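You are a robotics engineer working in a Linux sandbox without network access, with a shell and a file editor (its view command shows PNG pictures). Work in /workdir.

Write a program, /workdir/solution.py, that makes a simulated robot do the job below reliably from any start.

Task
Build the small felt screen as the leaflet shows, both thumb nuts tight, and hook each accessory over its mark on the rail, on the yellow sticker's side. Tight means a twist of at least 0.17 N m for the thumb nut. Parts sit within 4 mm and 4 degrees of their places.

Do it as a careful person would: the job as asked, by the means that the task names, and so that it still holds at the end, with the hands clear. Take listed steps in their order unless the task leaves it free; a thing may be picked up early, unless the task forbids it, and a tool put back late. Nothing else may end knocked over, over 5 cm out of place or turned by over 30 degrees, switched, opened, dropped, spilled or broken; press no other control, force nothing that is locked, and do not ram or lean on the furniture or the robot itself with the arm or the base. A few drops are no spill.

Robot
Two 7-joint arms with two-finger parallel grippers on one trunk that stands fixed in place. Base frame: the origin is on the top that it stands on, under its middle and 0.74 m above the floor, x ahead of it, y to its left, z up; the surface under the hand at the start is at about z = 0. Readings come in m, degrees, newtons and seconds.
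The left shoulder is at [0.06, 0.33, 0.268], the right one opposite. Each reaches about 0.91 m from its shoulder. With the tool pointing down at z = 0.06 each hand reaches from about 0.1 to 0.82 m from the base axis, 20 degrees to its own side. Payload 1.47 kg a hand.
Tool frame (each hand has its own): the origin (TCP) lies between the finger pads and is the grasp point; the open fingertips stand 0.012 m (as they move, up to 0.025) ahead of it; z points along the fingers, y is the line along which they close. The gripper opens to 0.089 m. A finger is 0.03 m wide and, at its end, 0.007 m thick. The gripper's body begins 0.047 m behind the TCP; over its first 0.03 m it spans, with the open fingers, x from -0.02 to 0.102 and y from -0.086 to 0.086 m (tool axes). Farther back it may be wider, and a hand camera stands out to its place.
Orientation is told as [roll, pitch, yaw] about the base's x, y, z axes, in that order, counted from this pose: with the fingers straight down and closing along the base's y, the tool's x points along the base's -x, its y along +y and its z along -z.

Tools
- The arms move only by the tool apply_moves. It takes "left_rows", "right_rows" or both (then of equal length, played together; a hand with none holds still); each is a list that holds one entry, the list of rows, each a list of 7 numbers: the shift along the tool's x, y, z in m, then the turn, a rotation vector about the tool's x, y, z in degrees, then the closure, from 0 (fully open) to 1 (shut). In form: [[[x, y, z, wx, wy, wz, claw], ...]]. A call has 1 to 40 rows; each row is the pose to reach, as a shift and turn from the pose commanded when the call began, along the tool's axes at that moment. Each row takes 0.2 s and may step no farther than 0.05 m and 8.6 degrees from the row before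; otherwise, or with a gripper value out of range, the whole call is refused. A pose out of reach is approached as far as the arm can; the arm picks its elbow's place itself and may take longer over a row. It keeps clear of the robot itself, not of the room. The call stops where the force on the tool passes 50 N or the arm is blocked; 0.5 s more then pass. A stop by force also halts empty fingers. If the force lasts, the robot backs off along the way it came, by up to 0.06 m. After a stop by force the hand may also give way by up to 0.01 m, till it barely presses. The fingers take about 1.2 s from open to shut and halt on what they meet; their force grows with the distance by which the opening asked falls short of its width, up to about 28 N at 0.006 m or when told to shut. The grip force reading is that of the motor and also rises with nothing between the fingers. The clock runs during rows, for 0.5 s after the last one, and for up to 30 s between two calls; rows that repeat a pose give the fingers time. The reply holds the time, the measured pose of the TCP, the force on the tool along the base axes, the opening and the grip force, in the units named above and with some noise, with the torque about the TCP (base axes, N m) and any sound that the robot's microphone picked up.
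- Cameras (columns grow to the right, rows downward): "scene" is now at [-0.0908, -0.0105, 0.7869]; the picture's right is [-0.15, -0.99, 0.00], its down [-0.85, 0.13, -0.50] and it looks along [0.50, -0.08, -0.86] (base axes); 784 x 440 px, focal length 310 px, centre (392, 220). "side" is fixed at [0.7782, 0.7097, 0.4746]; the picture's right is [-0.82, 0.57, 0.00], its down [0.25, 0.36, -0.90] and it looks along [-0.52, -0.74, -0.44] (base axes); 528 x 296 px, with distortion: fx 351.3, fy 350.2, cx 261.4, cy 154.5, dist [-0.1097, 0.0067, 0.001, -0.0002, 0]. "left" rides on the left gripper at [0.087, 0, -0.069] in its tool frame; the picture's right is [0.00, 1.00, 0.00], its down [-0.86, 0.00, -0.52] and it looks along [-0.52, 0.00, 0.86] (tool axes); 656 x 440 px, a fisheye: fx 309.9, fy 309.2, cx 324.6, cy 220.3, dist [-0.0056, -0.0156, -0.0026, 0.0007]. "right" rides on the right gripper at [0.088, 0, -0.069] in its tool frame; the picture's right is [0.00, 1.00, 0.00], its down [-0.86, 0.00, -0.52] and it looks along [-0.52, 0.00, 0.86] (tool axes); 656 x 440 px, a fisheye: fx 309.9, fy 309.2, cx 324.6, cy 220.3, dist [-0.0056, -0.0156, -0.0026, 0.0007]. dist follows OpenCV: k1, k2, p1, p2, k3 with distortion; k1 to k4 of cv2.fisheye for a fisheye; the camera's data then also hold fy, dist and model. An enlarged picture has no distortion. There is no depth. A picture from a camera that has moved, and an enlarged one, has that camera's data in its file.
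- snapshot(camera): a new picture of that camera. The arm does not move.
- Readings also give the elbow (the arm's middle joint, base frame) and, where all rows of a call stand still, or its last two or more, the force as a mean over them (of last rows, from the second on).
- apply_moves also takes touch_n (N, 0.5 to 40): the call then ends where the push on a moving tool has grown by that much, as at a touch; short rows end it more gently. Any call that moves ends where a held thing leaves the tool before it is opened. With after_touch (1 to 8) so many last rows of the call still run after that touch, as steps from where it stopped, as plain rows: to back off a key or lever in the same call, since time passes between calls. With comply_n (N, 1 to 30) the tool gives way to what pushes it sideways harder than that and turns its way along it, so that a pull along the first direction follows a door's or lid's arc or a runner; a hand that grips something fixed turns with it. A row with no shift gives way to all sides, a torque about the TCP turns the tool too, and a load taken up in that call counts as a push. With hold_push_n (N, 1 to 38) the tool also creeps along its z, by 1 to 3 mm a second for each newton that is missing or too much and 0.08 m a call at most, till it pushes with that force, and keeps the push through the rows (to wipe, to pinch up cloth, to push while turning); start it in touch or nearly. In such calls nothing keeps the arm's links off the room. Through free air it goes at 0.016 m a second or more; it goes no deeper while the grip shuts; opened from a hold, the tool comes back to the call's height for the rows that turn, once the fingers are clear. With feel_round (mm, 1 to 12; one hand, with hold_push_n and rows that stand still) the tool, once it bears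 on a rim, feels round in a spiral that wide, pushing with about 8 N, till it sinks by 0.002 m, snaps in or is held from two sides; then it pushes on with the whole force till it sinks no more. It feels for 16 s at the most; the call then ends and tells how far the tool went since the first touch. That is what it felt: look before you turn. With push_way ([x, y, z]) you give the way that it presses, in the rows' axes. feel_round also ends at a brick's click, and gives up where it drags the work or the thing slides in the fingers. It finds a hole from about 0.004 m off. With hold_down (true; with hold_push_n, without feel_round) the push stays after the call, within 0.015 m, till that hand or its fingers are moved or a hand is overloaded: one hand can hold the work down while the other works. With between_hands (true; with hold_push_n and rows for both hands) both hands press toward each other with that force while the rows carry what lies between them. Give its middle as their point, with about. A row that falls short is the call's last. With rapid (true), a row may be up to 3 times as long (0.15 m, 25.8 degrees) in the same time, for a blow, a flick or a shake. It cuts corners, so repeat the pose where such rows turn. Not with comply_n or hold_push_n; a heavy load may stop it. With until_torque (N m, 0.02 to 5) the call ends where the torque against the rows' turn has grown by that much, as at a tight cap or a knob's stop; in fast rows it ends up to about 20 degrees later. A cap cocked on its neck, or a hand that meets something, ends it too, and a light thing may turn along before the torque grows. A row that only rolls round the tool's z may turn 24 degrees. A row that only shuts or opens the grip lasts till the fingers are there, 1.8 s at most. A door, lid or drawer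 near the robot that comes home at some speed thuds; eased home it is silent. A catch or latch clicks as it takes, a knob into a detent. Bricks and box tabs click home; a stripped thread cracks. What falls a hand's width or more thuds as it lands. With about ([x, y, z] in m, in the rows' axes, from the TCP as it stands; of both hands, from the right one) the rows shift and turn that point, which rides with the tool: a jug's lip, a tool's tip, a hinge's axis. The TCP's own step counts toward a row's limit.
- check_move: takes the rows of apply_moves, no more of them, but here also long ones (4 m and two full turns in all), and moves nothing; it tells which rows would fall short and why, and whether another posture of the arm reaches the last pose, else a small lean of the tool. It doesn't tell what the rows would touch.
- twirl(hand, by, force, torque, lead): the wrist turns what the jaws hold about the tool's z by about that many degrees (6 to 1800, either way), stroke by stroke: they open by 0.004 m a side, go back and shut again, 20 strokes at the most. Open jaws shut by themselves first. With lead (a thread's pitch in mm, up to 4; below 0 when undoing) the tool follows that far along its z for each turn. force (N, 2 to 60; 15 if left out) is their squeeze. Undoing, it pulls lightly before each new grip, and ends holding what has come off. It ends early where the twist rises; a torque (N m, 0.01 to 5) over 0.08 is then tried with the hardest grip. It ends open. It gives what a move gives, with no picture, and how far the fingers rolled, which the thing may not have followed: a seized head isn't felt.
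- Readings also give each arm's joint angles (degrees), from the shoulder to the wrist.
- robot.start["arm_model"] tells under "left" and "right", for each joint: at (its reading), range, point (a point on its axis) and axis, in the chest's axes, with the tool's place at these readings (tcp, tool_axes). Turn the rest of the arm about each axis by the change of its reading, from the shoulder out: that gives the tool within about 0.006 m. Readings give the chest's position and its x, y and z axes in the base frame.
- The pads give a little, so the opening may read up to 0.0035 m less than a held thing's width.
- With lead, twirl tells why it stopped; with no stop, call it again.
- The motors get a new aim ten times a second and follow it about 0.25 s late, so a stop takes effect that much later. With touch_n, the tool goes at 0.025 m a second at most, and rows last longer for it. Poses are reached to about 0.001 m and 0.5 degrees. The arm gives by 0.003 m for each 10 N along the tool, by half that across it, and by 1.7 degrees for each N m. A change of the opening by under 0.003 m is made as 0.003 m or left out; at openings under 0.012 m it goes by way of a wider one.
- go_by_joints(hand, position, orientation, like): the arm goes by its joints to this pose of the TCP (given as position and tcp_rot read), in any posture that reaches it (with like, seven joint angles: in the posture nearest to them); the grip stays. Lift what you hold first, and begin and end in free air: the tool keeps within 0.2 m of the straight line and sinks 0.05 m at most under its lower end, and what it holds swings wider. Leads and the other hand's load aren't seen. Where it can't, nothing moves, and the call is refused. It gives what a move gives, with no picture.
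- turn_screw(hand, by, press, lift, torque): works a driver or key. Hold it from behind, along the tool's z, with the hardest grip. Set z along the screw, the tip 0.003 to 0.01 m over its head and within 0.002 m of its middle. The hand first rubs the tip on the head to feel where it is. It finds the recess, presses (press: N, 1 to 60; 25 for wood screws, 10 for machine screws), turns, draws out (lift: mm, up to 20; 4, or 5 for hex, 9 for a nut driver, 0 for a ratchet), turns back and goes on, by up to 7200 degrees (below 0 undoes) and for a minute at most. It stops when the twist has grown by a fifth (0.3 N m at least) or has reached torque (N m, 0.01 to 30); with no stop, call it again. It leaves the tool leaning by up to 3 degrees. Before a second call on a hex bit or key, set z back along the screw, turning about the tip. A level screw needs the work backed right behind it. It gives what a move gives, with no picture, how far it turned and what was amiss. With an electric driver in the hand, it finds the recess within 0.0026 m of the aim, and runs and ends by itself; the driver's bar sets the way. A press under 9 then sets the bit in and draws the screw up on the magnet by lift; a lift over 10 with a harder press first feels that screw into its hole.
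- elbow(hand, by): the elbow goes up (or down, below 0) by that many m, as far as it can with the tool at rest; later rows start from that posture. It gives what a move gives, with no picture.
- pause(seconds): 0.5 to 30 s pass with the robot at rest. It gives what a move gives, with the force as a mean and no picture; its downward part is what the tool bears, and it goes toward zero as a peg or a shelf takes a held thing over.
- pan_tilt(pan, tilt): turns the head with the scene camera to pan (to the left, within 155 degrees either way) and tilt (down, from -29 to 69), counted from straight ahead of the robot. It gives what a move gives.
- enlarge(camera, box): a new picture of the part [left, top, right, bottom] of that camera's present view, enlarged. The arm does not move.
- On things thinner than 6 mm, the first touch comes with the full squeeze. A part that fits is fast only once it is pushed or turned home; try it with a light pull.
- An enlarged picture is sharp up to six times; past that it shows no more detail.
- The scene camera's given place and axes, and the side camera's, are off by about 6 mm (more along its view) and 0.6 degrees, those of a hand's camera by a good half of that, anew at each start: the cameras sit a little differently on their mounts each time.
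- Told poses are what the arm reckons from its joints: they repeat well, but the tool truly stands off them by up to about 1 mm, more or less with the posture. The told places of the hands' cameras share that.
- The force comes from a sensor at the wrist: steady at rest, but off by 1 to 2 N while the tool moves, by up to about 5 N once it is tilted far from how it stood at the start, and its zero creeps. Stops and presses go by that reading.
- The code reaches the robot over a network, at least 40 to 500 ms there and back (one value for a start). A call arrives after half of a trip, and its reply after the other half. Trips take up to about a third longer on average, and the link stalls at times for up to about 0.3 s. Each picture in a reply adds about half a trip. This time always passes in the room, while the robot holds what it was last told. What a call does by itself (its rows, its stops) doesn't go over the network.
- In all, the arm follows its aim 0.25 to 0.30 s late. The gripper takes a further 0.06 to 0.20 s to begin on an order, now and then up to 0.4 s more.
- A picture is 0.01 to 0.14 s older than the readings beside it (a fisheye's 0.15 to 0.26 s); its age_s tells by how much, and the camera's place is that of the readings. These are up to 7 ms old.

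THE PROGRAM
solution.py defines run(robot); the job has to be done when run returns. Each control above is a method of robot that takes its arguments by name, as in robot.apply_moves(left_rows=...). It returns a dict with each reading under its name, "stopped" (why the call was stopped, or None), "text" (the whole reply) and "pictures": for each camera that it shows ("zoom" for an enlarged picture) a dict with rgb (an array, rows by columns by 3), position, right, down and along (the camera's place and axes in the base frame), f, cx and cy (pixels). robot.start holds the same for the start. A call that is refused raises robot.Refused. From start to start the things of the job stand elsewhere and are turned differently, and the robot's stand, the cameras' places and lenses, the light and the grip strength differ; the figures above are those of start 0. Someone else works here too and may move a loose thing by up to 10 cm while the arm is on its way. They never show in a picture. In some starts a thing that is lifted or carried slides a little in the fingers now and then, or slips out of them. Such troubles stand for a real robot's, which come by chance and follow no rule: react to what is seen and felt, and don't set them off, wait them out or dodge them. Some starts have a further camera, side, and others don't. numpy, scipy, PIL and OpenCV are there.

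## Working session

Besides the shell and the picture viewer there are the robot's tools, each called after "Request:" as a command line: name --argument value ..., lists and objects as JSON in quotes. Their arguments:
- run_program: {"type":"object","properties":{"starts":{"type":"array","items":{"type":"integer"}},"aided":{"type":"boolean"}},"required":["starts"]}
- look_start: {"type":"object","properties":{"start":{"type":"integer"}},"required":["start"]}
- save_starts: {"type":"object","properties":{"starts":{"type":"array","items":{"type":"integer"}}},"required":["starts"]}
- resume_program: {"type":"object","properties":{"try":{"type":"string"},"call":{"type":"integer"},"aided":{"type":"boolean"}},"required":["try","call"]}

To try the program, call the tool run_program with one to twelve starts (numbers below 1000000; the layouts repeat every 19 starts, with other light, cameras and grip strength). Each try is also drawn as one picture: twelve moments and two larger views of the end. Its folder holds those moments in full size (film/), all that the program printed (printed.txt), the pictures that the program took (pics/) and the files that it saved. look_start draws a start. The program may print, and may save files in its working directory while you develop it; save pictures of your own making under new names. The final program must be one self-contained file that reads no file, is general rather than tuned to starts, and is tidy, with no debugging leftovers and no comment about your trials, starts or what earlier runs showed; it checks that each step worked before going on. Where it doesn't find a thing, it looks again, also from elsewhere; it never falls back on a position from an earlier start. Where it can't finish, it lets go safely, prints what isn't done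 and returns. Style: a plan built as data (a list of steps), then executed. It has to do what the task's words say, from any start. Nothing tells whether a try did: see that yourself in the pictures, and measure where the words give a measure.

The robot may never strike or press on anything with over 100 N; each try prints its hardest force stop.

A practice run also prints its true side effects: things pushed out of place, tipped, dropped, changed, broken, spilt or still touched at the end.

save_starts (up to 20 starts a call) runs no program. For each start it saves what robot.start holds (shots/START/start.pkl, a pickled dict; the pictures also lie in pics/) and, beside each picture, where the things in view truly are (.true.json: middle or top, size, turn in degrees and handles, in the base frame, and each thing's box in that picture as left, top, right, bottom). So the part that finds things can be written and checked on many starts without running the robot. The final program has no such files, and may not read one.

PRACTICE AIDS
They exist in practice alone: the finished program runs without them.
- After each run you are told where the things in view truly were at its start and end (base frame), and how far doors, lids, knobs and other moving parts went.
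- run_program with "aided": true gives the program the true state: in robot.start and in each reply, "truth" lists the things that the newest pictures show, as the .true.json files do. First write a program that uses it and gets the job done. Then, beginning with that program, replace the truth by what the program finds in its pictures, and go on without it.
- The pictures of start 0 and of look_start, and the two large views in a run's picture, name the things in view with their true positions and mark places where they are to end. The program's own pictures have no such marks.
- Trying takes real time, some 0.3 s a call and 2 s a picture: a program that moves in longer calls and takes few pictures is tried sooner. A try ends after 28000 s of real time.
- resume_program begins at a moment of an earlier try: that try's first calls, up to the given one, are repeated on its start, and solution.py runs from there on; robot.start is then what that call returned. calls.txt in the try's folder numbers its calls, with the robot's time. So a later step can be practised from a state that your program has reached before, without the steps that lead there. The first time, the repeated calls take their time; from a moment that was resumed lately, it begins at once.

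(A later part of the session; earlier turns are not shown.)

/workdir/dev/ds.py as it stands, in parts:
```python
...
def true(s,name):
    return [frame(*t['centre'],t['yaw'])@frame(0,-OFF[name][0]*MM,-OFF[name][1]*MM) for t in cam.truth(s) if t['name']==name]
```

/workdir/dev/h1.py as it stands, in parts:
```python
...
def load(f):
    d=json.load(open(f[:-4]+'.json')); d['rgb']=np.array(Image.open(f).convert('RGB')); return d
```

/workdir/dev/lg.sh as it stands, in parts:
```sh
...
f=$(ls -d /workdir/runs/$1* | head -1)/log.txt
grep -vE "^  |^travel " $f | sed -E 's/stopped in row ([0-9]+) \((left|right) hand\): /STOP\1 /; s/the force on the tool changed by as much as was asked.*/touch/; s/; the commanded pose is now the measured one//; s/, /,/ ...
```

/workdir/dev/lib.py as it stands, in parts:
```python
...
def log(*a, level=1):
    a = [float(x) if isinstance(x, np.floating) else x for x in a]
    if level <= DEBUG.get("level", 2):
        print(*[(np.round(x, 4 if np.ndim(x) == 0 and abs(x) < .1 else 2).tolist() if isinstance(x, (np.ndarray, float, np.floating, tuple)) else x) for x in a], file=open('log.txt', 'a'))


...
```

```bash
cd /workdir; grep -n -E "travel|TAKE|SETBACK|NOTE|CHECKPOINT|pick out" runs/041_start59/log.txt | cut -c1-150 | head -150
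```

```text
18:travel left (196.8 706.1 400.0 | 180.00 -22.00 70.00) gap 0.0653
24:travel right (406.4 -529.8 400.0 | 180.00 -22.00 -30.00) gap 0.1
30:travel right (453.9 -260.3 400.0 | 180.00 -22.00 10.00) gap 0.1
34:travel right (342.8 -47.0 400.0 | 180.00 -22.00 45.00) gap 0.1
39:travel right (196.8 -705.7 400.0 | 180.00 -22.00 -70.00) gap 0.0648
45:travel left (406.4 530.2 400.0 | 180.00 -22.00 30.00) gap 0.0683
51:travel left (453.9 260.7 400.0 | 180.00 -22.00 -10.00) gap 0.1
55:travel left (342.8 47.4 400.0 | 180.00 -22.00 -45.00) gap 0.1
59:pick out leaflet 0.85 (647.5 64.6 0.0 | 0.00 0.00 -56.76)
60:pick out foot 1.0 (400.3 -204.9 0.0 | -0.00 0.01 -45.18)
61:pick out blue panel 1.55 (674.8 -332.7 0.0 | -0.00 0.01 40.83)
62:pick out post holder 0.29 (635.6 -524.5 0.0 | 0.03 0.01 117.94)
63:pick out post holder 0.0467 (624.2 -384.5 0.0 | 0.00 -0.05 130.79)
64:pick out rail 1.05 (346.0 -391.6 0.0 | -0.00 -0.00 163.05)
65:pick out rail 0.4 (287.3 -374.0 0.0 | -0.00 -0.00 163.72)
66:pick out rail 0.0229 (603.9 -612.0 0.0 | -0.00 0.01 -149.11)
67:pick out pen cup 0.42 (276.6 83.1 0.0 | 0.00 0.00 114.47)
68:pick out card pocket 0.72 (152.8 -272.5 0.0 | -0.00 0.00 41.50)
69:pick out clip dish 0.27 (102.7 53.1 0.0 | 0.00 0.00 54.02)
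70:pick out headset hook 1.43 (155.2 172.4 0.0 | 0.00 -0.00 127.39)
71:pick out headset hook 0.0273 (159.1 178.9 0.0 | 0.00 0.00 -74.66)
72:pick out first nut 2.73 (517.0 -91.8 0.0 | -0.00 -0.00 -0.00)
73:pick out first nut 1.42 (164.1 -70.4 0.0 | -0.00 0.00 0.00)
74:pick out first nut 0.025 (578.4 1.7 0.0 | 0.00 -0.00 0.00)
75:pick out second nut 1.42 (164.1 -70.4 0.0 | -0.00 0.00 0.00)
76:pick out second nut 1.13 (503.2 -93.2 0.0 | 0.00 -0.00 0.00)
77:pick out second nut 0.0879 (514.1 -63.8 0.0 | -0.00 0.00 0.00)
78:travel left (304.0 -89.6 243.0 | 180.00 0.00 134.82) gap 0.1
83:travel left (329.9 -62.7 118.4 | -180.00 0.00 -135.18) gap 0.0793
88:travel left (302.8 -89.7 243.0 | 180.00 0.00 -45.18) gap 0.0787
93:travel left (277.0 -116.6 118.4 | 180.00 0.00 44.82) gap 0.0793
98:travel left (276.5 -63.2 118.4 | 180.00 0.00 -45.18) gap 0.0784
104:travel left (196.8 706.1 400.0 | 180.00 -22.00 70.00) gap 0.0529
111:travel right (307.2 -86.9 243.0 | 180.00 0.00 134.79) gap 0.0663
118:travel right (324.6 -68.6 156.8 | -180.00 0.00 -135.21) gap 0.0973
123:travel right (306.1 -87.8 243.0 | 180.00 0.00 -45.21) gap 0.0975
129:travel right (280.6 -114.3 118.4 | 180.00 0.00 44.79) gap 0.0792
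134:travel right (279.7 -61.3 118.4 | 180.00 0.00 -45.21) gap 0.0782
140:travel right (676.1 -333.1 260.9 | -180.00 0.00 -139.17) gap 0.078
149:travel right (616.0 -259.8 245.3 | -180.00 0.00 -139.25) gap 0.1
152:travel right (696.4 -451.3 236.8 | -180.00 18.00 -139.25) gap 0.0581
159:travel right (632.6 -516.2 289.9 | 180.00 0.00 -62.06) gap 0.0583
165:travel right (551.8 -552.1 275.0 | 180.00 0.00 -62.46) gap 0.0738
168:travel right (711.6 -468.8 275.0 | 180.00 0.00 -62.46) gap 0.0738
175:travel right (350.1 -391.6 244.3 | 180.00 0.00 -16.95) gap 0.0758
184:travel right (325.8 -506.8 264.5 | 180.00 0.00 -16.72) gap 0.1
187:travel right (392.9 -283.8 264.5 | 180.00 0.00 -16.72) gap 0.1
194:travel right (196.8 -705.7 400.0 | 180.00 -22.00 -70.00) gap 0.0648
199:travel left (300.8 87.5 271.2 | 180.00 0.00 -65.53) gap 0.0516
208:travel left (199.8 55.7 255.8 | 180.00 0.00 -68.70) gap 0.075
211:travel left (381.6 126.6 255.8 | 180.00 0.00 -68.70) gap 0.0744
217:travel left (196.8 706.1 400.0 | 180.00 -22.00 70.00) gap 0.027
222:travel right (215.8 -239.3 247.4 | -180.00 -18.00 -138.50) gap 0.0245
229:travel right (157.9 -168.3 231.0 | -180.00 -18.00 -139.88) gap 0.0198
234:travel right (237.0 -361.9 242.7 | -180.00 0.00 -139.88) gap 0.0241
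244:travel right (163.6 94.6 243.6 | -180.00 -18.00 -125.98) gap 0.0243
254:travel right (192.1 -19.8 238.7 | 180.00 0.00 54.14) gap 0.0428
258:travel right (198.2 -15.4 238.7 | -180.00 0.00 -125.86) gap 0.0373
265:travel right (182.2 178.9 297.9 | 180.00 0.00 -52.61) gap 0.0182
268:NOTE hop refused right (182.2 178.9 297.9 | -180.00 0.00 -52.61)
274:travel right (149.2 87.2 243.7 | 180.00 0.00 -6.99) gap 0.0191
277:travel right (242.1 249.6 243.7 | 180.00 0.00 -51.99) gap 0.0232
284:travel right (513.7 -93.0 246.3 | -180.00 0.00 180.00) gap 0.031
293:travel right (496.7 25.0 266.2 | -180.00 0.00 -180.00) gap 0.1
296:travel right (496.7 -206.9 266.2 | -180.00 0.00 -180.00) gap 0.1
303:travel right (196.8 -705.7 400.0 | 180.00 -22.00 -70.00) gap 0.0648
308:travel left (152.9 -73.5 252.6 | 180.00 0.00 180.00) gap 0.0275
318:travel left (221.8 45.1 265.3 | 180.00 -18.00 -180.00) gap 0.0283
321:travel left (221.8 -186.7 265.3 | 180.00 -18.00 -180.00) gap 0.0299
328:CHECKPOINT survey call 218
329:TAKE second post right 0.0103 (0.0 0.0 149.1 | 180.00 0.00 -90.00)
330:travel left (196.8 706.1 400.0 | 180.00 -22.00 70.00) gap 0.0301
337:travel right (575.9 -552.6 276.6 | 180.00 0.00 27.50) gap 0.067
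342:travel right (605.3 -538.8 236.6 | -179.66 0.10 27.56) gap 0.0305
349:travel right (305.5 -88.4 208.8 | 179.94 0.06 45.03) gap 0.0236
374:travel right (281.9 -109.9 275.7 | 180.00 0.00 45.00) gap 0.0232
382:CHECKPOINT step0 call 257
383:TAKE first post right 0.46 (0.0 0.0 149.2 | 180.00 0.00 180.00)
385:travel right (653.3 -477.0 276.6 | 180.00 0.00 -62.50) gap 0.0661
391:travel right (667.2 -505.9 236.5 | 179.94 0.36 -62.81) gap 0.0285
398:travel right (516.2 -299.8 207.5 | -180.00 -0.05 134.76) gap 0.0227
423:travel right (537.9 -324.3 275.6 | -180.00 0.00 134.40) gap 0.0207
432:CHECKPOINT step1 call 293
433:TAKE grey panel right 0.0034 (0.0 0.0 63.0 | 180.00 0.00 180.00)
435:travel right (653.0 -462.8 174.4 | -180.00 0.00 -139.24) gap 0.0626
440:travel right (805.5 -331.3 174.4 | -180.00 35.00 -139.24) gap 0.071
445:travel right (692.1 -353.4 125.5 | 179.97 -0.06 -139.28) gap 0.0258
453:travel right (411.3 -193.4 274.9 | -179.88 0.22 134.81) gap 0.0214
459:travel right (390.6 -101.5 275.9 | -179.88 0.22 134.81) gap 0.0253
497:travel right (264.8 -162.8 278.0 | -180.00 0.00 135.20) gap 0.0223
502:travel right (490.1 -354.4 195.0 | -180.00 0.00 135.20) gap 0.0283
511:CHECKPOINT step2 call 355
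512:TAKE blue panel right 0.0049 (0.0 0.0 63.0 | 180.00 0.00 180.00)
514:travel right (621.6 -426.5 174.4 | -180.00 0.00 -139.24) gap 0.0223
519:travel right (799.4 -273.2 179.6 | -180.00 18.00 -139.24) gap 0.0801
524:travel right (661.0 -317.2 125.3 | 179.96 -0.12 -139.27) gap 0.0259
532:travel right (411.3 -194.3 270.0 | 179.97 -0.46 134.78) gap 0.0213
538:travel right (390.6 -102.3 275.1 | 179.97 -0.46 134.78) gap 0.0212
551:SETBACK blue panel at +0 mm along the foot the blue panel does not bear on the posts
553:travel right (410.0 -196.2 271.1 | 179.91 -0.37 135.30) gap 0.0216
556:travel right (388.9 -104.2 276.1 | 179.91 -0.37 135.30) gap 0.0219
596:travel right (300.7 -162.5 261.6 | 180.00 0.00 135.50) gap 0.0175
600:travel right (490.8 -354.3 261.5 | 180.00 0.00 135.50) gap 0.0584
608:CHECKPOINT step3 call 428
609:TAKE rail right 0.66 (0.0 0.0 27.2 | 180.00 0.00 180.00)
611:travel right (431.3 -358.9 107.8 | 180.00 -18.00 -16.68) gap 0.0412
616:travel right (237.0 -300.7 129.5 | 180.00 18.00 -16.68) gap 0.0409
622:travel right (348.8 -394.3 64.3 | -179.98 0.09 -16.81) gap 0.0264
630:travel right (410.7 -193.4 242.9 | -179.58 -0.40 134.95) gap 0.0231
636:travel right (390.0 -101.3 240.9 | -179.58 -0.40 134.95) gap 0.0279
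676:travel right (300.7 -162.7 287.6 | 180.00 0.00 135.10) gap 0.0287
680:travel right (490.7 -354.4 287.6 | 180.00 0.00 135.10) gap 0.0813
688:CHECKPOINT step4 call 490
689:travel right (196.8 -705.7 400.0 | 180.00 -22.00 -70.00) gap 0.0648
693:TAKE second nut left 0.91 (0.0 0.0 31.1 | 180.00 0.00 30.00)
695:travel left (144.5 -71.2 176.1 | 180.00 0.00 30.00) gap 0.0227
704:travel left (157.0 -67.4 71.8 | 180.00 0.00 30.00) gap 0.0238
712:travel left (304.9 -87.3 240.9 | 179.97 0.02 -45.15) gap 0.022
750:travel left (284.4 -76.2 316.2 | 180.00 0.00 -19.10) gap 0.0238
758:CHECKPOINT step5 call 561
759:TAKE first nut right 0.91 (0.0 0.0 31.1 | 180.00 0.00 30.00)
760:travel left (196.8 706.1 400.0 | 180.00 -22.00 70.00) gap 0.0504
767:travel right (477.0 -104.8 131.1 | 180.00 0.00 30.00) gap 0.0499
774:travel right (507.2 -90.2 71.3 | 179.99 0.01 30.00) gap 0.0258
781:travel right (518.3 -301.4 240.7 | -180.00 -0.01 134.68) gap 0.022
818:travel right (508.9 -268.5 309.9 | 180.00 0.00 -75.20) gap 0.0274
827:CHECKPOINT step6 call 607
828:travel right (196.8 -705.7 400.0 | 180.00 -22.00 -70.00) gap 0.0648
833:TAKE card pocket right 7.03 (5.2 -0.0 73.6 | 180.00 28.00 -0.00)
835:travel right (186.1 -265.6 213.4 | 180.00 18.00 40.69) gap 0.02
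841:travel right (162.9 -273.6 118.8 | -179.95 27.96 41.28) gap 0.0072
849:travel right (392.8 -175.9 278.0 | 179.91 28.18 -45.34) gap 0.0072
882:travel right (359.8 -155.4 288.1 | 180.00 0.00 -44.30) gap 0.0261
892:CHECKPOINT step7 call 665
893:TAKE pen cup right 1.34 (0.0 0.0 102.5 | 180.00 0.00 180.00)
895:travel right (266.1 119.0 199.4 | 180.00 0.00 -66.41) gap 0.0443
900:travel right (268.5 83.9 142.0 | 179.84 -0.05 -66.41) gap 0.0265
907:travel right (343.8 -126.2 312.1 | -179.87 0.23 134.62) gap 0.0204
937:travel right (358.0 -156.3 288.0 | 180.00 0.00 135.10) gap 0.0259
947:CHECKPOINT step8 call 698
948:travel right (196.8 -705.7 400.0 | 180.00 -22.00 -70.00) gap 0.0648
953:TAKE headset hook right 2.57 (-2.7 0.0 77.1 | 180.00 14.00 180.00)
955:travel right (159.7 171.9 183.0 | 180.00 18.00 -52.57) gap 0.0374
963:travel right (149.9 166.7 121.9 | 179.80 13.95 -52.13) gap 0.0235
970:travel right (476.9 -260.3 276.3 | -179.84 13.97 134.88) gap 0.02
1002:travel right (492.1 -291.3 288.1 | 180.00 0.00 135.50) gap 0.0275
1012:CHECKPOINT step9 call 745
1013:travel right (196.8 -705.7 400.0 | 180.00 -22.00 -70.00) gap 0.0645
1018:TAKE clip dish right 6.0 (5.2 -0.0 58.6 | 180.00 28.00 -0.00)
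1020:travel right (118.5 71.4 196.3 | 180.00 18.00 54.47) gap 0.0239
```

```bash
cd /workdir; grep -n -i "leaflet" runs/041_start59/log.txt | cut -c1-150 | head -20; sed -n 1,20p runs/041_start59/log.txt | cut -c1-150; ls shots | head -30; ls runs/041_start59/film; ls shots/2 shots/2/pics
```

```text
13:  TRUE leaflet [631, 11, 133, -47, 0] call 0
38: TRUE leaflet [636, 58, 133, -56, 0] call 21
49: TRUE leaflet [486, 557, 133, 135, 0] call 30
59:pick out leaflet 0.85 (647.5 64.6 0.0 | 0.00 0.00 -56.76)
  TRUE screen foot [403, -203, 16, -45, 0] call 0
  TRUE grooved post [605, -539, 101, -63, 0] call 0
  TRUE grooved post [667, -507, 101, -63, 0] call 0
  TRUE grey felt panel [694, -354, 45, 41, 0] call 0
  TRUE blue felt panel [662, -318, 45, 41, 0] call 0
  TRUE top rail [350, -395, 7, -17, 0] call 0
  TRUE pen cup [288, 92, 47, 113, 0] call 0
  TRUE card pocket [170, -289, 34, 41, 0] call 0
  TRUE clip dish [116, 40, 27, 55, 0] call 0
  TRUE headset hook [167, 185, 37, 128, 0] call 0
  TRUE thumb nut [507, -90, 11, -130, 0] call 0
  TRUE thumb nut [157, -68, 11, -84, 0] call 0
  TRUE leaflet [631, 11, 133, -47, 0] call 0
  TRUE panel holder [678, -336, 14, -49, 0] call 0
  TRUE post holder [636, -523, 14, -63, 0] call 0
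  apply_moves right  (443.2 -290.8 400.0 | -179.70 0.00 -179.60) [-0.3, 0.5, -0.1] 0.0888 
  apply_moves left  (390.6 29.1 400.3 | -180.00 0.00 -179.90) [-0.1, -0.4, -0.1] 0.0888 
travel left (196.8 706.1 400.0 | 180.00 -22.00 70.00) gap 0.0653
  go_by_joints left  (448.5 120.1 281.9 | 162.50 11.00 -134.60) [-0.4, 0.0, 0.0] 0.0888 
  go_by_joints left  (482.3 333.3 235.6 | 170.80 26.70 -72.10) [-0.5, -0.4, 0.0] 0.0888 
0
1
10
11
12
13
14
15
16
17
18
2
3
4
5
6
7
8
9
00_0s.png
01_49s.png
02_120s.png
03_191s.png
04_298s.png
05_417s.png
06_644s.png
07_839s.png
08_1099s.png
09_1426s.png
10_1667s.png
11_1879s.png
shots/2:
pics
start.pkl

shots/2/pics:
000_left.json
000_left.png
000_left.true.json
000_right.json
000_right.png
000_right.true.json
000_scene.json
000_scene.png
000_scene.true.json
000_side.json
000_side.png
000_side.true.json
```

```bash
cd /workdir; python3 - <<'E'
import glob,re
for f in sorted(glob.glob('runs/0[34]*/log.txt')):
    low=[]
    for l in open(f):
        if l.startswith('pick out'): break
        m=re.match(r'  go_by_joints (\w+)  \((\S+) (\S+) (\S+) \|',l)
        if m and float(m[4])<372: low.append((m[1],int(float(m[2])),int(float(m[3])),int(float(m[4]))))
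    if low: print(f[5:-8],low)
E
sed -n 16,58p runs/041_start59/log.txt | cut -c1-130; python3 - <<'E'
import json,glob
for k in range(19):
    seen=[]
    for f in glob.glob(f'/workdir/shots/{k}/pics/*.true.json'):
        d=json.load(open(f))
        d=d if isinstance(d,list) else d.get('things',d)
        for t in d:
            if 'leaflet' in t['name']:
                e=(round(t['centre'][0],2),round(t['centre'][1],2),t['yaw'])
                if e not in seen: seen.append(e)
    print(k,seen)
E
```

```text
037_start35 [('left', 525, 153, 329), ('left', 519, 407, 360), ('left', 403, 581, 361), ('left', 506, 346, 318), ('left', 455, 86, 270), ('left', 257, -102, 219), ('left', 257, -103, 134), ('left', 223, -103, 70), ('left', 222, -104, 219), ('left', 307, 31, 241), ('left', 327, 168, 241), ('left', 318, 212, 236), ('left', 325, 247, 219), ('left', 326, 248, 157), ('left', 326, 248, 219), ('left', 357, 194, 231), ('left', 386, 109, 219), ('left', 386, 109, 157), ('left', 387, 109, 220), ('left', 363, 198, 232), ('left', 327, 270, 219), ('left', 327, 270, 202), ('left', 373, 414, 265), ('left', 329, 577, 331)]
038_start35 [('left', 525, 153, 329), ('left', 519, 407, 360), ('left', 405, 580, 361), ('left', 507, 345, 318), ('left', 454, 84, 271), ('left', 256, -103, 219), ('left', 256, -103, 134), ('left', 222, -104, 71), ('left', 222, -102, 220), ('left', 307, 33, 241), ('left', 327, 168, 240), ('left', 325, 199, 318), ('left', 262, 204, 299), ('left', 390, 208, 299), ('left', 424, 394, 330), ('left', 357, 577, 363), ('left', 348, 557, 370), ('left', 390, 366, 344), ('left', 326, 202, 320), ('left', 327, 169, 258), ('left', 328, 168, 244), ('left', 328, 169, 240), ('left', 308, 195, 314), ('left', 382, 355, 339), ('left', 348, 549, 368), ('left', 394, 552, 351), ('left',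 460, 310, 304), ('left', 367, 80, 260), ('left', 159, -43, 219), ('left', 160, -43, 139), ('left', 154, -45, 71), ('left', 154, -45, 71), ('left', 155, -45, 220), ('left', 239, -99, 239), ('left', 337, -131, 240), ('left', 337, -131, 240), ('left', 320, -102, 314), ('left', 489, 112, 344), ('left', 512, 373, 368), ('right', 552, 49, 356), ('right', 257, 321, 299), ('right', 258, 320, 185), ('right', 258, 335, 117), ('right', 293, 277, 208), ('right', 551, 21, 309), ('right', 601, -319, 362), ('left', 324, 558, 336), ('left', 349, 389, 271), ('left', 286, 256, 209), ('left', 315, 306, 187), ('left', 328, 363, 164), ('left', 326, 423, 140), ('left', 426, 344, 139), ('left', 387, 569, 263)]
039_start35 [('right', 254, -169, 139), ('right', 326, -211, 189), ('right', 384, -281, 238), ('right', 417, -372, 286), ('right', 391, -386, 238), ('right', 464, -229, 308), ('right', 527, -271, 229), ('right', 566, -325, 139), ('right', 566, -325, 220), ('right', 474, -239, 220), ('right', 474, -238, 123), ('right', 473, -238, 220), ('right', 465, -374, 286), ('right', 451, -349, 238), ('right', 450, -350, 264), ('right', 449, -350, 319), ('right', 526, -330, 249), ('right', 392, -405, 250), ('right', 412, -466, 321)]
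040_start49 [('right', 518, -362, 299), ('right', 478, -452, 326)]
041_start59 [('left', 448, 120, 281), ('left', 482, 333, 235), ('left', 401, 567, 289)]
  apply_moves right  (443.2 -290.8 400.0 | -179.70 0.00 -179.60) [-0.3, 0.5, -0.1] 0.0888 
  apply_moves left  (390.6 29.1 400.3 | -180.00 0.00 -179.90) [-0.1, -0.4, -0.1] 0.0888 
travel left (196.8 706.1 400.0 | 180.00 -22.00 70.00) gap 0.0653
  go_by_joints left  (448.5 120.1 281.9 | 162.50 11.00 -134.60) [-0.4, 0.0, 0.0] 0.0888 
  go_by_joints left  (482.3 333.3 235.6 | 170.80 26.70 -72.10) [-0.5, -0.4, 0.0] 0.0888 
  go_by_joints left  (401.3 567.4 289.4 | -166.20 13.00 2.30) [-0.6, -0.1, 0.1] 0.0888 
  go_by_joints left  (196.6 704.9 399.8 | 179.90 -21.90 70.00) [-0.3, 0.0, 0.1] 0.0888 
  apply_moves left  (196.8 706.8 399.8 | 179.90 -21.90 70.00) [-0.3, 0.0, 0.0] 0.0888 
travel right (406.4 -529.8 400.0 | 180.00 -22.00 -30.00) gap 0.1
  go_by_joints right  (431.6 -346.6 425.5 | 172.00 2.80 128.70) [0.0, 0.0, -0.2] 0.0888 
  go_by_joints right  (424.1 -396.2 435.7 | 165.60 -4.20 77.60) [-0.3, 0.3, -0.1] 0.0888 
  go_by_joints right  (419.1 -454.2 426.6 | 168.10 -15.10 25.70) [-0.3, 0.3, -0.2] 0.0888 
  go_by_joints right  (406.6 -530.4 399.3 | -179.90 -22.00 -30.20) [-0.2, 0.5, -0.3] 0.0888 
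  apply_moves right  (406.7 -529.1 400.7 | 180.00 -22.00 -30.00) [0.2, 0.3, 0.2] 0.0888 
travel right (453.9 -260.3 400.0 | 180.00 -22.00 10.00) gap 0.1
  go_by_joints right  (453.3 -399.7 400.7 | 179.90 -22.00 -10.10) [0.0, -0.1, -0.1] 0.0888 
  go_by_joints right  (454.2 -260.8 400.4 | 180.00 -22.00 10.00) [-0.2, 0.1, 0.2] 0.0888 
  apply_moves right  (454.2 -259.9 398.9 | -179.90 -22.00 10.00) [-0.2, -0.1, -0.2] 0.0888 
travel right (342.8 -47.0 400.0 | 180.00 -22.00 45.00) gap 0.1
  go_by_joints right  (415.0 -143.9 399.2 | 179.90 -22.00 27.60) [0.2, 0.2, -0.1] 0.0888 
  go_by_joints right  (342.5 -46.3 400.1 | 179.90 -22.00 45.00) [0.2, 0.2, -0.2] 0.0888 
  apply_moves right  (343.1 -48.0 399.9 | 180.00 -22.00 44.90) [-0.1, 0.1, -0.1] 0.0888 
 TRUE leaflet [636, 58, 133, -56, 0] call 21
travel right (196.8 -705.7 400.0 | 180.00 -22.00 -70.00) gap 0.0648
  go_by_joints right  (444.7 -218.8 399.4 | -179.90 -22.00 16.00) [-0.2, -0.2, -0.3] 0.0888 
  go_by_joints right  (450.4 -417.0 399.8 | -179.90 -22.00 -12.70) [-0.1, 0.2, -0.1] 0.0888 
  go_by_joints right  (360.4 -593.7 400.0 | 180.00 -22.20 -41.30) [0.2, 0.4, -0.4] 0.0888 
  go_by_joints right  (197.8 -704.9 399.8 | 180.00 -22.20 -69.90) [-0.1, 0.1, -0.2] 0.0888 
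  apply_moves right  (195.6 -706.1 399.6 | 180.00 -22.10 -69.90) [0.1, 0.4, -0.4] 0.0888 
travel left (406.4 530.2 400.0 | 180.00 -22.00 30.00) gap 0.0683
  go_by_joints left  (317.0 638.0 399.4 | 180.00 -21.90 49.80) [-0.5, 0.2, -0.2] 0.0888 
  go_by_joints left  (406.2 529.9 400.2 | -179.80 -21.80 29.90) [-0.2, -0.2, 0.0] 0.0888 
  apply_moves left  (406.7 530.7 400.4 | 179.70 -22.30 30.20) [-0.2, -0.6, -0.1] 0.0888 
 TRUE leaflet [486, 557, 133, 135, 0] call 30
  TRUE server hood [531, 790, 52, -135, 0] call 30
travel left (453.9 260.7 400.0 | 180.00 -22.00 -10.00) gap 0.1
  go_by_joints left  (453.8 400.1 399.8 | 179.90 -22.20 10.10) [-0.3, -0.1, -0.2] 0.0888 
  go_by_joints left  (453.7 261.4 399.8 | -179.80 -22.10 -10.20) [-0.2, 0.2, -0.1] 0.0888 
  apply_moves left  (453.7 260.5 400.5 | 180.00 -22.20 -10.00) [-0.3, -0.1, 0.2] 0.0888 
travel left (342.8 47.4 400.0 | 180.00 -22.00 -45.00) gap 0.1
  go_by_joints left  (414.6 145.0 400.7 | -179.60 -21.90 -27.80) [-0.3, -0.2, 0.1] 0.0888 
  go_by_joints left  (342.4 46.9 400.3 | 179.90 -21.90 -45.00) [-0.2, -0.1, 0.0] 0.0888 
  apply_moves left  (342.8 47.4 400.3 | 179.90 -21.90 -44.90) [0.0, 0.1, 0.2] 0.0888 
0 [(0.59, -0.03, -88.0)]
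1 [(0.62, -0.04, -47.0)]
2 [(0.63, 0.01, -47.0)]
3 [(0.64, -0.01, -88.0)]
4 [(0.65, 0.08, -90.0)]
5 [(0.62, 0.01, -106.0)]
6 [(0.66, -0.01, -89.0)]
7 [(0.64, -0.04, -89.0)]
8 [(0.67, 0.09, -92.0)]
9 [(0.67, 0.0, -88.0)]
10 [(0.66, 0.0, -89.0)]
11 [(0.66, 0.01, -89.0)]
12 [(0.67, -0.06, -92.0)]
13 [(0.65, 0.0, -90.0)]
14 [(0.64, 0.0, -86.0)]
15 [(0.67, -0.23, -90.0)]
16 [(0.58, 0.01, -89.0)]
17 [(0.66, 0.07, -91.0)]
18 [(0.66, -0.01, -92.0)]
```

```bash
cd /workdir; python3 - <<'E'
import glob,pickle,numpy as np
for f in sorted(glob.glob('runs/04[01]*/ck_survey.pkl'))+sorted(glob.glob('runs/03[0-6]*/ck_survey.pkl')):
    s=pickle.load(open(f,'rb'))['start']
    print(f[5:-14].ljust(12),np.round(s['left_joint angles']).astype(int).tolist(),np.round(s['right_joint angles']).astype(int).tolist(),np.round(s['left_position'],2),np.round(s['right_position'],2))
E
```

```text
040_start43  [62, -32, -24, 124, -13, 86, -139] [56, -21, -18, 124, -6, 75, -140] [0.35 0.17 0.34] [ 0.37 -0.12  0.3 ]
040_start44  [37, -23, -16, 125, -6, 77, -156] [81, -30, -49, 126, -23, 77, -139] [0.41 0.22 0.31] [ 0.42 -0.2   0.28]
040_start45  [66, -26, -37, 121, -16, 81, -146] [61, -28, -24, 126, -12, 80, -138] [0.42 0.2  0.32] [ 0.36 -0.15  0.32]
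040_start46  [82, -49, -44, 124, -32, 95, -134] [27, 0, 6, 113, 0, 67, -147] [0.38 0.26 0.34] [ 0.46 -0.07  0.25]
040_start47  [82, -20, -61, 123, -18, 68, -150] [52, -20, -15, 122, -5, 78, -141] [0.47 0.22 0.25] [ 0.37 -0.12  0.32]
040_start48  [61, -21, -22, 120, -8, 80, -138] [-69, -18, 58, 117, 16, 74, 162] [0.37 0.12 0.33] [ 0.49 -0.36  0.29]
040_start49  [42, -14, -4, 115, -1, 79, -142] [-85, 32, 100, 115, -33, 74, -154] [0.38 0.08 0.33] [ 0.52 -0.32  0.24]
040_start50  [74, -36, -56, 127, -30, 77, -149] [58, -22, -20, 123, -8, 77, -139] [0.44 0.3  0.26] [ 0.37 -0.12  0.31]
040_start51  [-58, -28, 47, 131, 21, 71, 158] [46, -15, -7, 116, -2, 78, -141] [0.44 0.35 0.25] [ 0.38 -0.08  0.32]
040_start55  [-55, -27, 44, 125, 19, 76, 161] [27, -2, 4, 117, 0, 65, -149] [0.44 0.34 0.29] [ 0.45 -0.09  0.24]
041_start50  [74, -36, -56, 127, -30, 77, -149] [58, -22, -20, 123, -8, 77, -139] [0.44 0.3  0.26] [ 0.37 -0.12  0.31]
041_start53  [44, 19, 3, 83, -1, 78, -133] [-47, -32, 25, 126, 13, 84, 153] [ 0.46 -0.08  0.28] [ 0.38 -0.41  0.33]
041_start56  [39, -16, -15, 122, -4, 73, -154] [83, -24, -51, 123, -19, 73, -140] [0.43 0.18 0.29] [ 0.43 -0.17  0.27]
041_start57  [79, -48, -49, 124, -34, 91, -140] [44, -13, -5, 112, -1, 81, -141] [0.41 0.29 0.31] [ 0.38 -0.08  0.34]
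041_start58  [38, 19, 9, 87, -3, 75, -132] [-54, -23, 15, 125, 6, 77, 138] [ 0.46 -0.08  0.27] [ 0.35 -0.55  0.31]
041_start59  [-28, 68, 120, 105, -60, 110, -91] [84, -45, -60, 126, -39, 83, -141] [0.39 0.03 0.31] [ 0.44 -0.29  0.26]
041_start60  [60, -21, -22, 124, -7, 76, -138] [94, -34, -66, 126, -33, 73, -137] [0.37 0.12 0.3 ] [ 0.46 -0.22  0.24]
041_start61  [72, -27, -53, 119, -22, 79, -154] [62, -25, -24, 122, -10, 81, -138] [0.46 0.28 0.3 ] [ 0.37 -0.14  0.33]
041_start62  [81, -41, -49, 130, -30, 81, -135] [25, -3, 6, 117, 0, 66, -150] [0.4  0.23 0.28] [ 0.45 -0.1   0.25]
041_start71  [44, -17, -7, 118, -2, 79, -142] [71, -47, -42, 132, -30, 87, -139] [0.38 0.1  0.33] [ 0.38 -0.27  0.3 ]
041_start73  [-23, -10, 7, 113, 1, 76, 164] [24, 5, 13, 108, -1, 68, -143] [0.48 0.44 0.31] [ 0.46 -0.04  0.25]
041_start74  [74, -51, -40, 125, -30, 98, -137] [18, 1, 8, 107, 0, 72, -154] [0.36 0.29 0.35] [ 0.5  -0.12  0.28]
031_start12  [80, -49, -44, 127, -32, 93, -134] [28, 1, 6, 113, 0, 66, -146] [0.38 0.26 0.32] [ 0.46 -0.07  0.24]
031_start15  [27, 9, 13, 100, -2, 71, -139] [-58, -32, 22, 125, 12, 85, 140] [ 0.46 -0.    0.26] [ 0.35 -0.48  0.34]
031_start3   [54, -24, -18, 124, -7, 79, -141] [89, -46, -57, 124, -37, 86, -135] [0.37 0.13 0.32] [ 0.43 -0.25  0.29]
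031_start4   [38, -20, -16, 131, -6, 68, -156] [63, -23, -24, 122, -9, 80, -138] [0.41 0.21 0.26] [ 0.37 -0.12  0.32]
032_start12  [80, -49, -44, 127, -32, 93, -134] [28, 1, 6, 113, 0, 66, -146] [0.38 0.26 0.32] [ 0.46 -0.07  0.24]
032_start3   [54, -24, -18, 124, -7, 79, -141] [89, -46, -57, 124, -37, 86, -135] [0.37 0.13 0.32] [ 0.43 -0.25  0.29]
032_start4   [38, -20, -16, 131, -6, 68, -156] [63, -23, -24, 122, -9, 80, -138] [0.41 0.21 0.26] [ 0.37 -0.12  0.32]
034_start1   [34, 12, 8, 96, -2, 73, -138] [-61, -37, 30, 138, 18, 75, 139] [ 0.46 -0.02  0.27] [ 0.35 -0.46  0.27]
035_start33  [32, -10, 7, 119, 1, 72, -141] [62, -36, -25, 126, -14, 87, -138] [0.39 0.06 0.28] [ 0.34 -0.19  0.34]
035_start35  [-29, -20, 14, 119, 5, 81, 164] [38, -8, 4, 110, 0, 77, -139] [0.43 0.41 0.34] [ 0.39 -0.04  0.32]
035_start39  [45, 4, 4, 95, 0, 81, -131] [-76, -18, 45, 124, 14, 69, 142] [ 0.39 -0.05  0.33] [ 0.43 -0.51  0.26]
035_start42  [38, -22, -16, 124, -6, 77, -156] [83, -20, -52, 124, -17, 70, -141] [0.41 0.21 0.31] [ 0.44 -0.16  0.26]
```

```bash
cd /workdir; grep -n "TAKE" runs/041_start50/log.txt | tail -5; awk '/TAKE clip dish/{f=1} f' runs/041_start50/log.txt | grep -v "go_by_joints" | cut -c1-210 | sed -E 's/stopped in row ([0-9]+) \((left|right) hand\): /STOP\1 /; s/the force on the tool changed by as much as was asked.*/touch/'
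```

```text
974:TAKE card pocket left 1.53 (0.0 0.0 69.0 | 180.00 0.00 -0.00)
1035:TAKE pen cup left 1.34 (0.0 0.0 102.5 | 180.00 0.00 -0.00)
1087:TAKE headset hook left 1.45 (0.0 0.0 74.0 | 180.00 0.00 -0.00)
1169:TAKE headset hook right 1.94 (0.0 0.0 74.0 | 180.00 0.00 -0.00)
1223:TAKE clip dish right 2.33 (0.0 0.0 54.0 | 180.00 0.00 180.00)
TAKE clip dish right 2.33 (0.0 0.0 54.0 | 180.00 0.00 180.00)
  apply_moves right  (173.6 -81.2 299.8 | 179.90 -0.10 -97.10) [-0.33, 0.54, -0.13] 0.0388 
travel right (330.7 309.9 173.3 | 180.00 18.00 -56.80) gap 0.0679
  apply_moves right  (330.7 310.5 173.3 | -179.90 17.90 -56.90) [-0.3, 0.4, -0.4] 0.0388 
match 0.84 (314.5 316.2 -0.5 | 0.06 -0.01 122.73) moved (0.9 0.0 -1.2 | 0.03 0.05 -0.47)
travel right (314.6 316.2 102.5 | 179.94 0.01 -57.27) gap 0.0265
  apply_moves right  (313.5 316.3 101.5 | 179.90 0.00 -56.90) [-0.2, 0.5, 0.0] 0.0388 
last look 0.93 (0.0 -0.0 -0.1 | 0.05 0.04 0.12) true-est -0.4 -0.3 1.2 tilt 0/0.1
  apply_moves right {'touch_n': 6} (313.4 316.4 52.9 | 179.90 0.00 -56.90) [-0.2, 0.5, 0.1] 0.0388 
  apply_moves right  (313.5 316.4 53.0 | 179.90 0.00 -56.90) [-0.13, 0.63, 0.15] 0.0269 
  apply_moves right  (314.0 316.9 83.2 | 179.90 0.00 -56.90) [-0.2, 0.7, -0.5] 0.0269 
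travel right (187.2 -46.8 253.2 | -179.98 0.01 83.38) gap 0.02
  apply_moves right  (187.4 -47.0 253.2 | 179.90 -0.30 83.70) [-0.3, 0.9, -0.3] 0.0269 
  apply_moves right {'touch_n': 5} (179.1 -45.6 253.8 | 179.90 -0.30 83.70) [-0.1, 0.6, -0.3] 0.0269 
 TRUE clip dish [156, -42, 227, -96, 0] call 1079
hold 0.79 (0.2 -0.3 0.1 | -0.02 -0.03 0.21) sag 0.51 true-est -0.4 0.6 0.3 tilt 0/0.3
  fits 0.93:-0.0,0.8 0.93:-0.0,0.9 0.12:0.7,-4.9 0.96:4.0,0.8 0.89:-4.0,0.8
screen 0.93 (-0.1 0.8 -0.6 | 0.01 -0.02 0.04) z -0.0712
  fits 1.00:-0.4,-0.2 0.32:-0.4,2.9 1.00:-0.4,-0.2
site 1.0 (-0.4 -0.2 -0.0 | 1.03 -0.03 0.32)
  apply_moves right {'touch_n': 5} (179.8 -45.3 221.8 | 179.90 -0.30 83.70) [-0.3, 0.6, -0.3] 0.0269 
 TRUE clip dish [157, -41, 195, -96, 0] call 1082
hold 0.76 (-0.1 0.0 0.1 | 0.03 -0.01 -0.03) sag 1.36 true-est -1.1 0.8 1.2 tilt 0/0.3
  fits 0.43:0.0,0.4 0.06:-0.0,4.0 0.25:-0.0,-2.7 0.56:4.0,-0.2 0.50:-4.0,0.3
screen 0.56 (4.0 -0.2 0.1 | -0.01 0.00 0.02) z 0.0723
  fits 0.85:0.0,-0.3 0.24:0.4,2.1 0.88:0.0,-0.3
site 0.88 (0.0 -0.3 -0.0 | 1.07 0.06 0.43)
  apply_moves right {'touch_n': 4} (183.0 -50.4 204.0 | 179.80 -0.30 83.70) [-0.3, 1.2, 0.7] 0.0269 
  apply_moves right  (187.9 -50.8 201.6 | 179.90 -0.30 83.60) [-0.99, 0.72, -0.61] 0.0269 
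against [-0.99, 0.72, -0.61]
  apply_moves right {'touch_n': 4} (187.8 -50.4 182.1 | 179.90 -0.30 83.60) [-0.8, 0.9, 0.6] 0.0269 STOP23 touch
home (-0.6 0.5 -0.4 | 0.12 0.29 -0.09) [-0.8, 0.9, 0.6] True
  apply_moves right {'touch_n': 6} (188.0 -51.3 182.3 | 179.90 -0.30 83.60) [-0.7, 1.1, 0.2] 0.0269 
straighten [-0.01, 0.0] [0.27, 0.52] [-0.7, 1.1, 0.2]
  apply_moves right  (188.0 -51.4 182.3 | 179.90 -0.30 83.60) [-0.38, 0.73, 0.06] 0.0388 
  apply_moves right  (187.7 -51.3 232.1 | 179.90 -0.30 83.60) [-0.3, 0.8, -0.5] 0.0388 
travel right (174.4 -76.3 299.4 | 180.00 0.00 83.60) gap 0.0266
  apply_moves right  (175.3 -76.1 299.5 | 179.90 0.40 83.70) [-0.5, 0.7, -0.1] 0.0388 
 TRUE clip dish [165, -48, 155, -96, 4] call 1092
  fits 0.73:0.0,0.3 0.07:0.1,4.7 0.23:-0.1,-4.2 0.73:4.1,0.3 0.99:-4.7,0.3
screen 0.99 (-4.7 0.3 0.3 | 0.01 0.01 -0.01) z 0.36
  fits 0.96:-0.0,-0.2 0.96:-0.0,-0.2 0.88:-0.0,-0.1
site 0.96 (-0.0 -0.2 0.1 | -0.09 -0.02 0.39)
  fits 0.57:3.9,0.1
CONFIRM clip dish 0.59 3.9 (3.9 0.1 0.4 | 4.07 0.10 -0.89)
travel right (205.7 -47.3 299.7 | 180.00 0.00 173.60) gap 0.0478
  apply_moves right  (205.2 -47.4 300.4 | 180.00 -0.30 173.60) [-0.5, 0.6, 0.0] 0.0388 
  fits 0.81:-0.2,-0.8 0.32:-0.1,3.9 0.32:-0.3,-4.5 0.81:-0.1,-0.8 0.79:-0.4,-0.8
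screen 0.81 (-0.1 -0.8 -0.5 | -0.02 -0.04 0.04) z -0.12
  fits 0.89:0.2,0.5 0.51:-0.8,1.2 0.36:-1.2,-2.5
site 0.89 (0.2 0.5 -0.2 | -0.33 0.06 0.35)
  fits 0.51:2.4,0.1
CONFIRM clip dish 0.52 2.5 (2.4 0.1 -0.5 | 3.04 0.01 -0.17)
CHECKPOINT step10 call 1097
travel right (196.8 -705.9 400.0 | 180.00 -22.00 -70.00) gap 0.0522
  apply_moves right  (196.8 -705.8 400.1 | 180.00 -22.00 -69.80) [-0.2, 0.7, 0.0] 0.0388 
EVAL 10/11 post 0,-0,0 y-1 t0; post 1,-1,0 y-1 t0; grey 1,-0,0 y0 t0; blue 1,-0,0 y0 t0; rail 1,-0,0 y1 t0; cup 1,1,-0 y1 t3; pocket 1,0,0 y1 t3; BAD dish 6,0,-0 y1 t4; hook 2,1,-0 y1 t3; nut 1,-1,0 y0 t0; nut 
```

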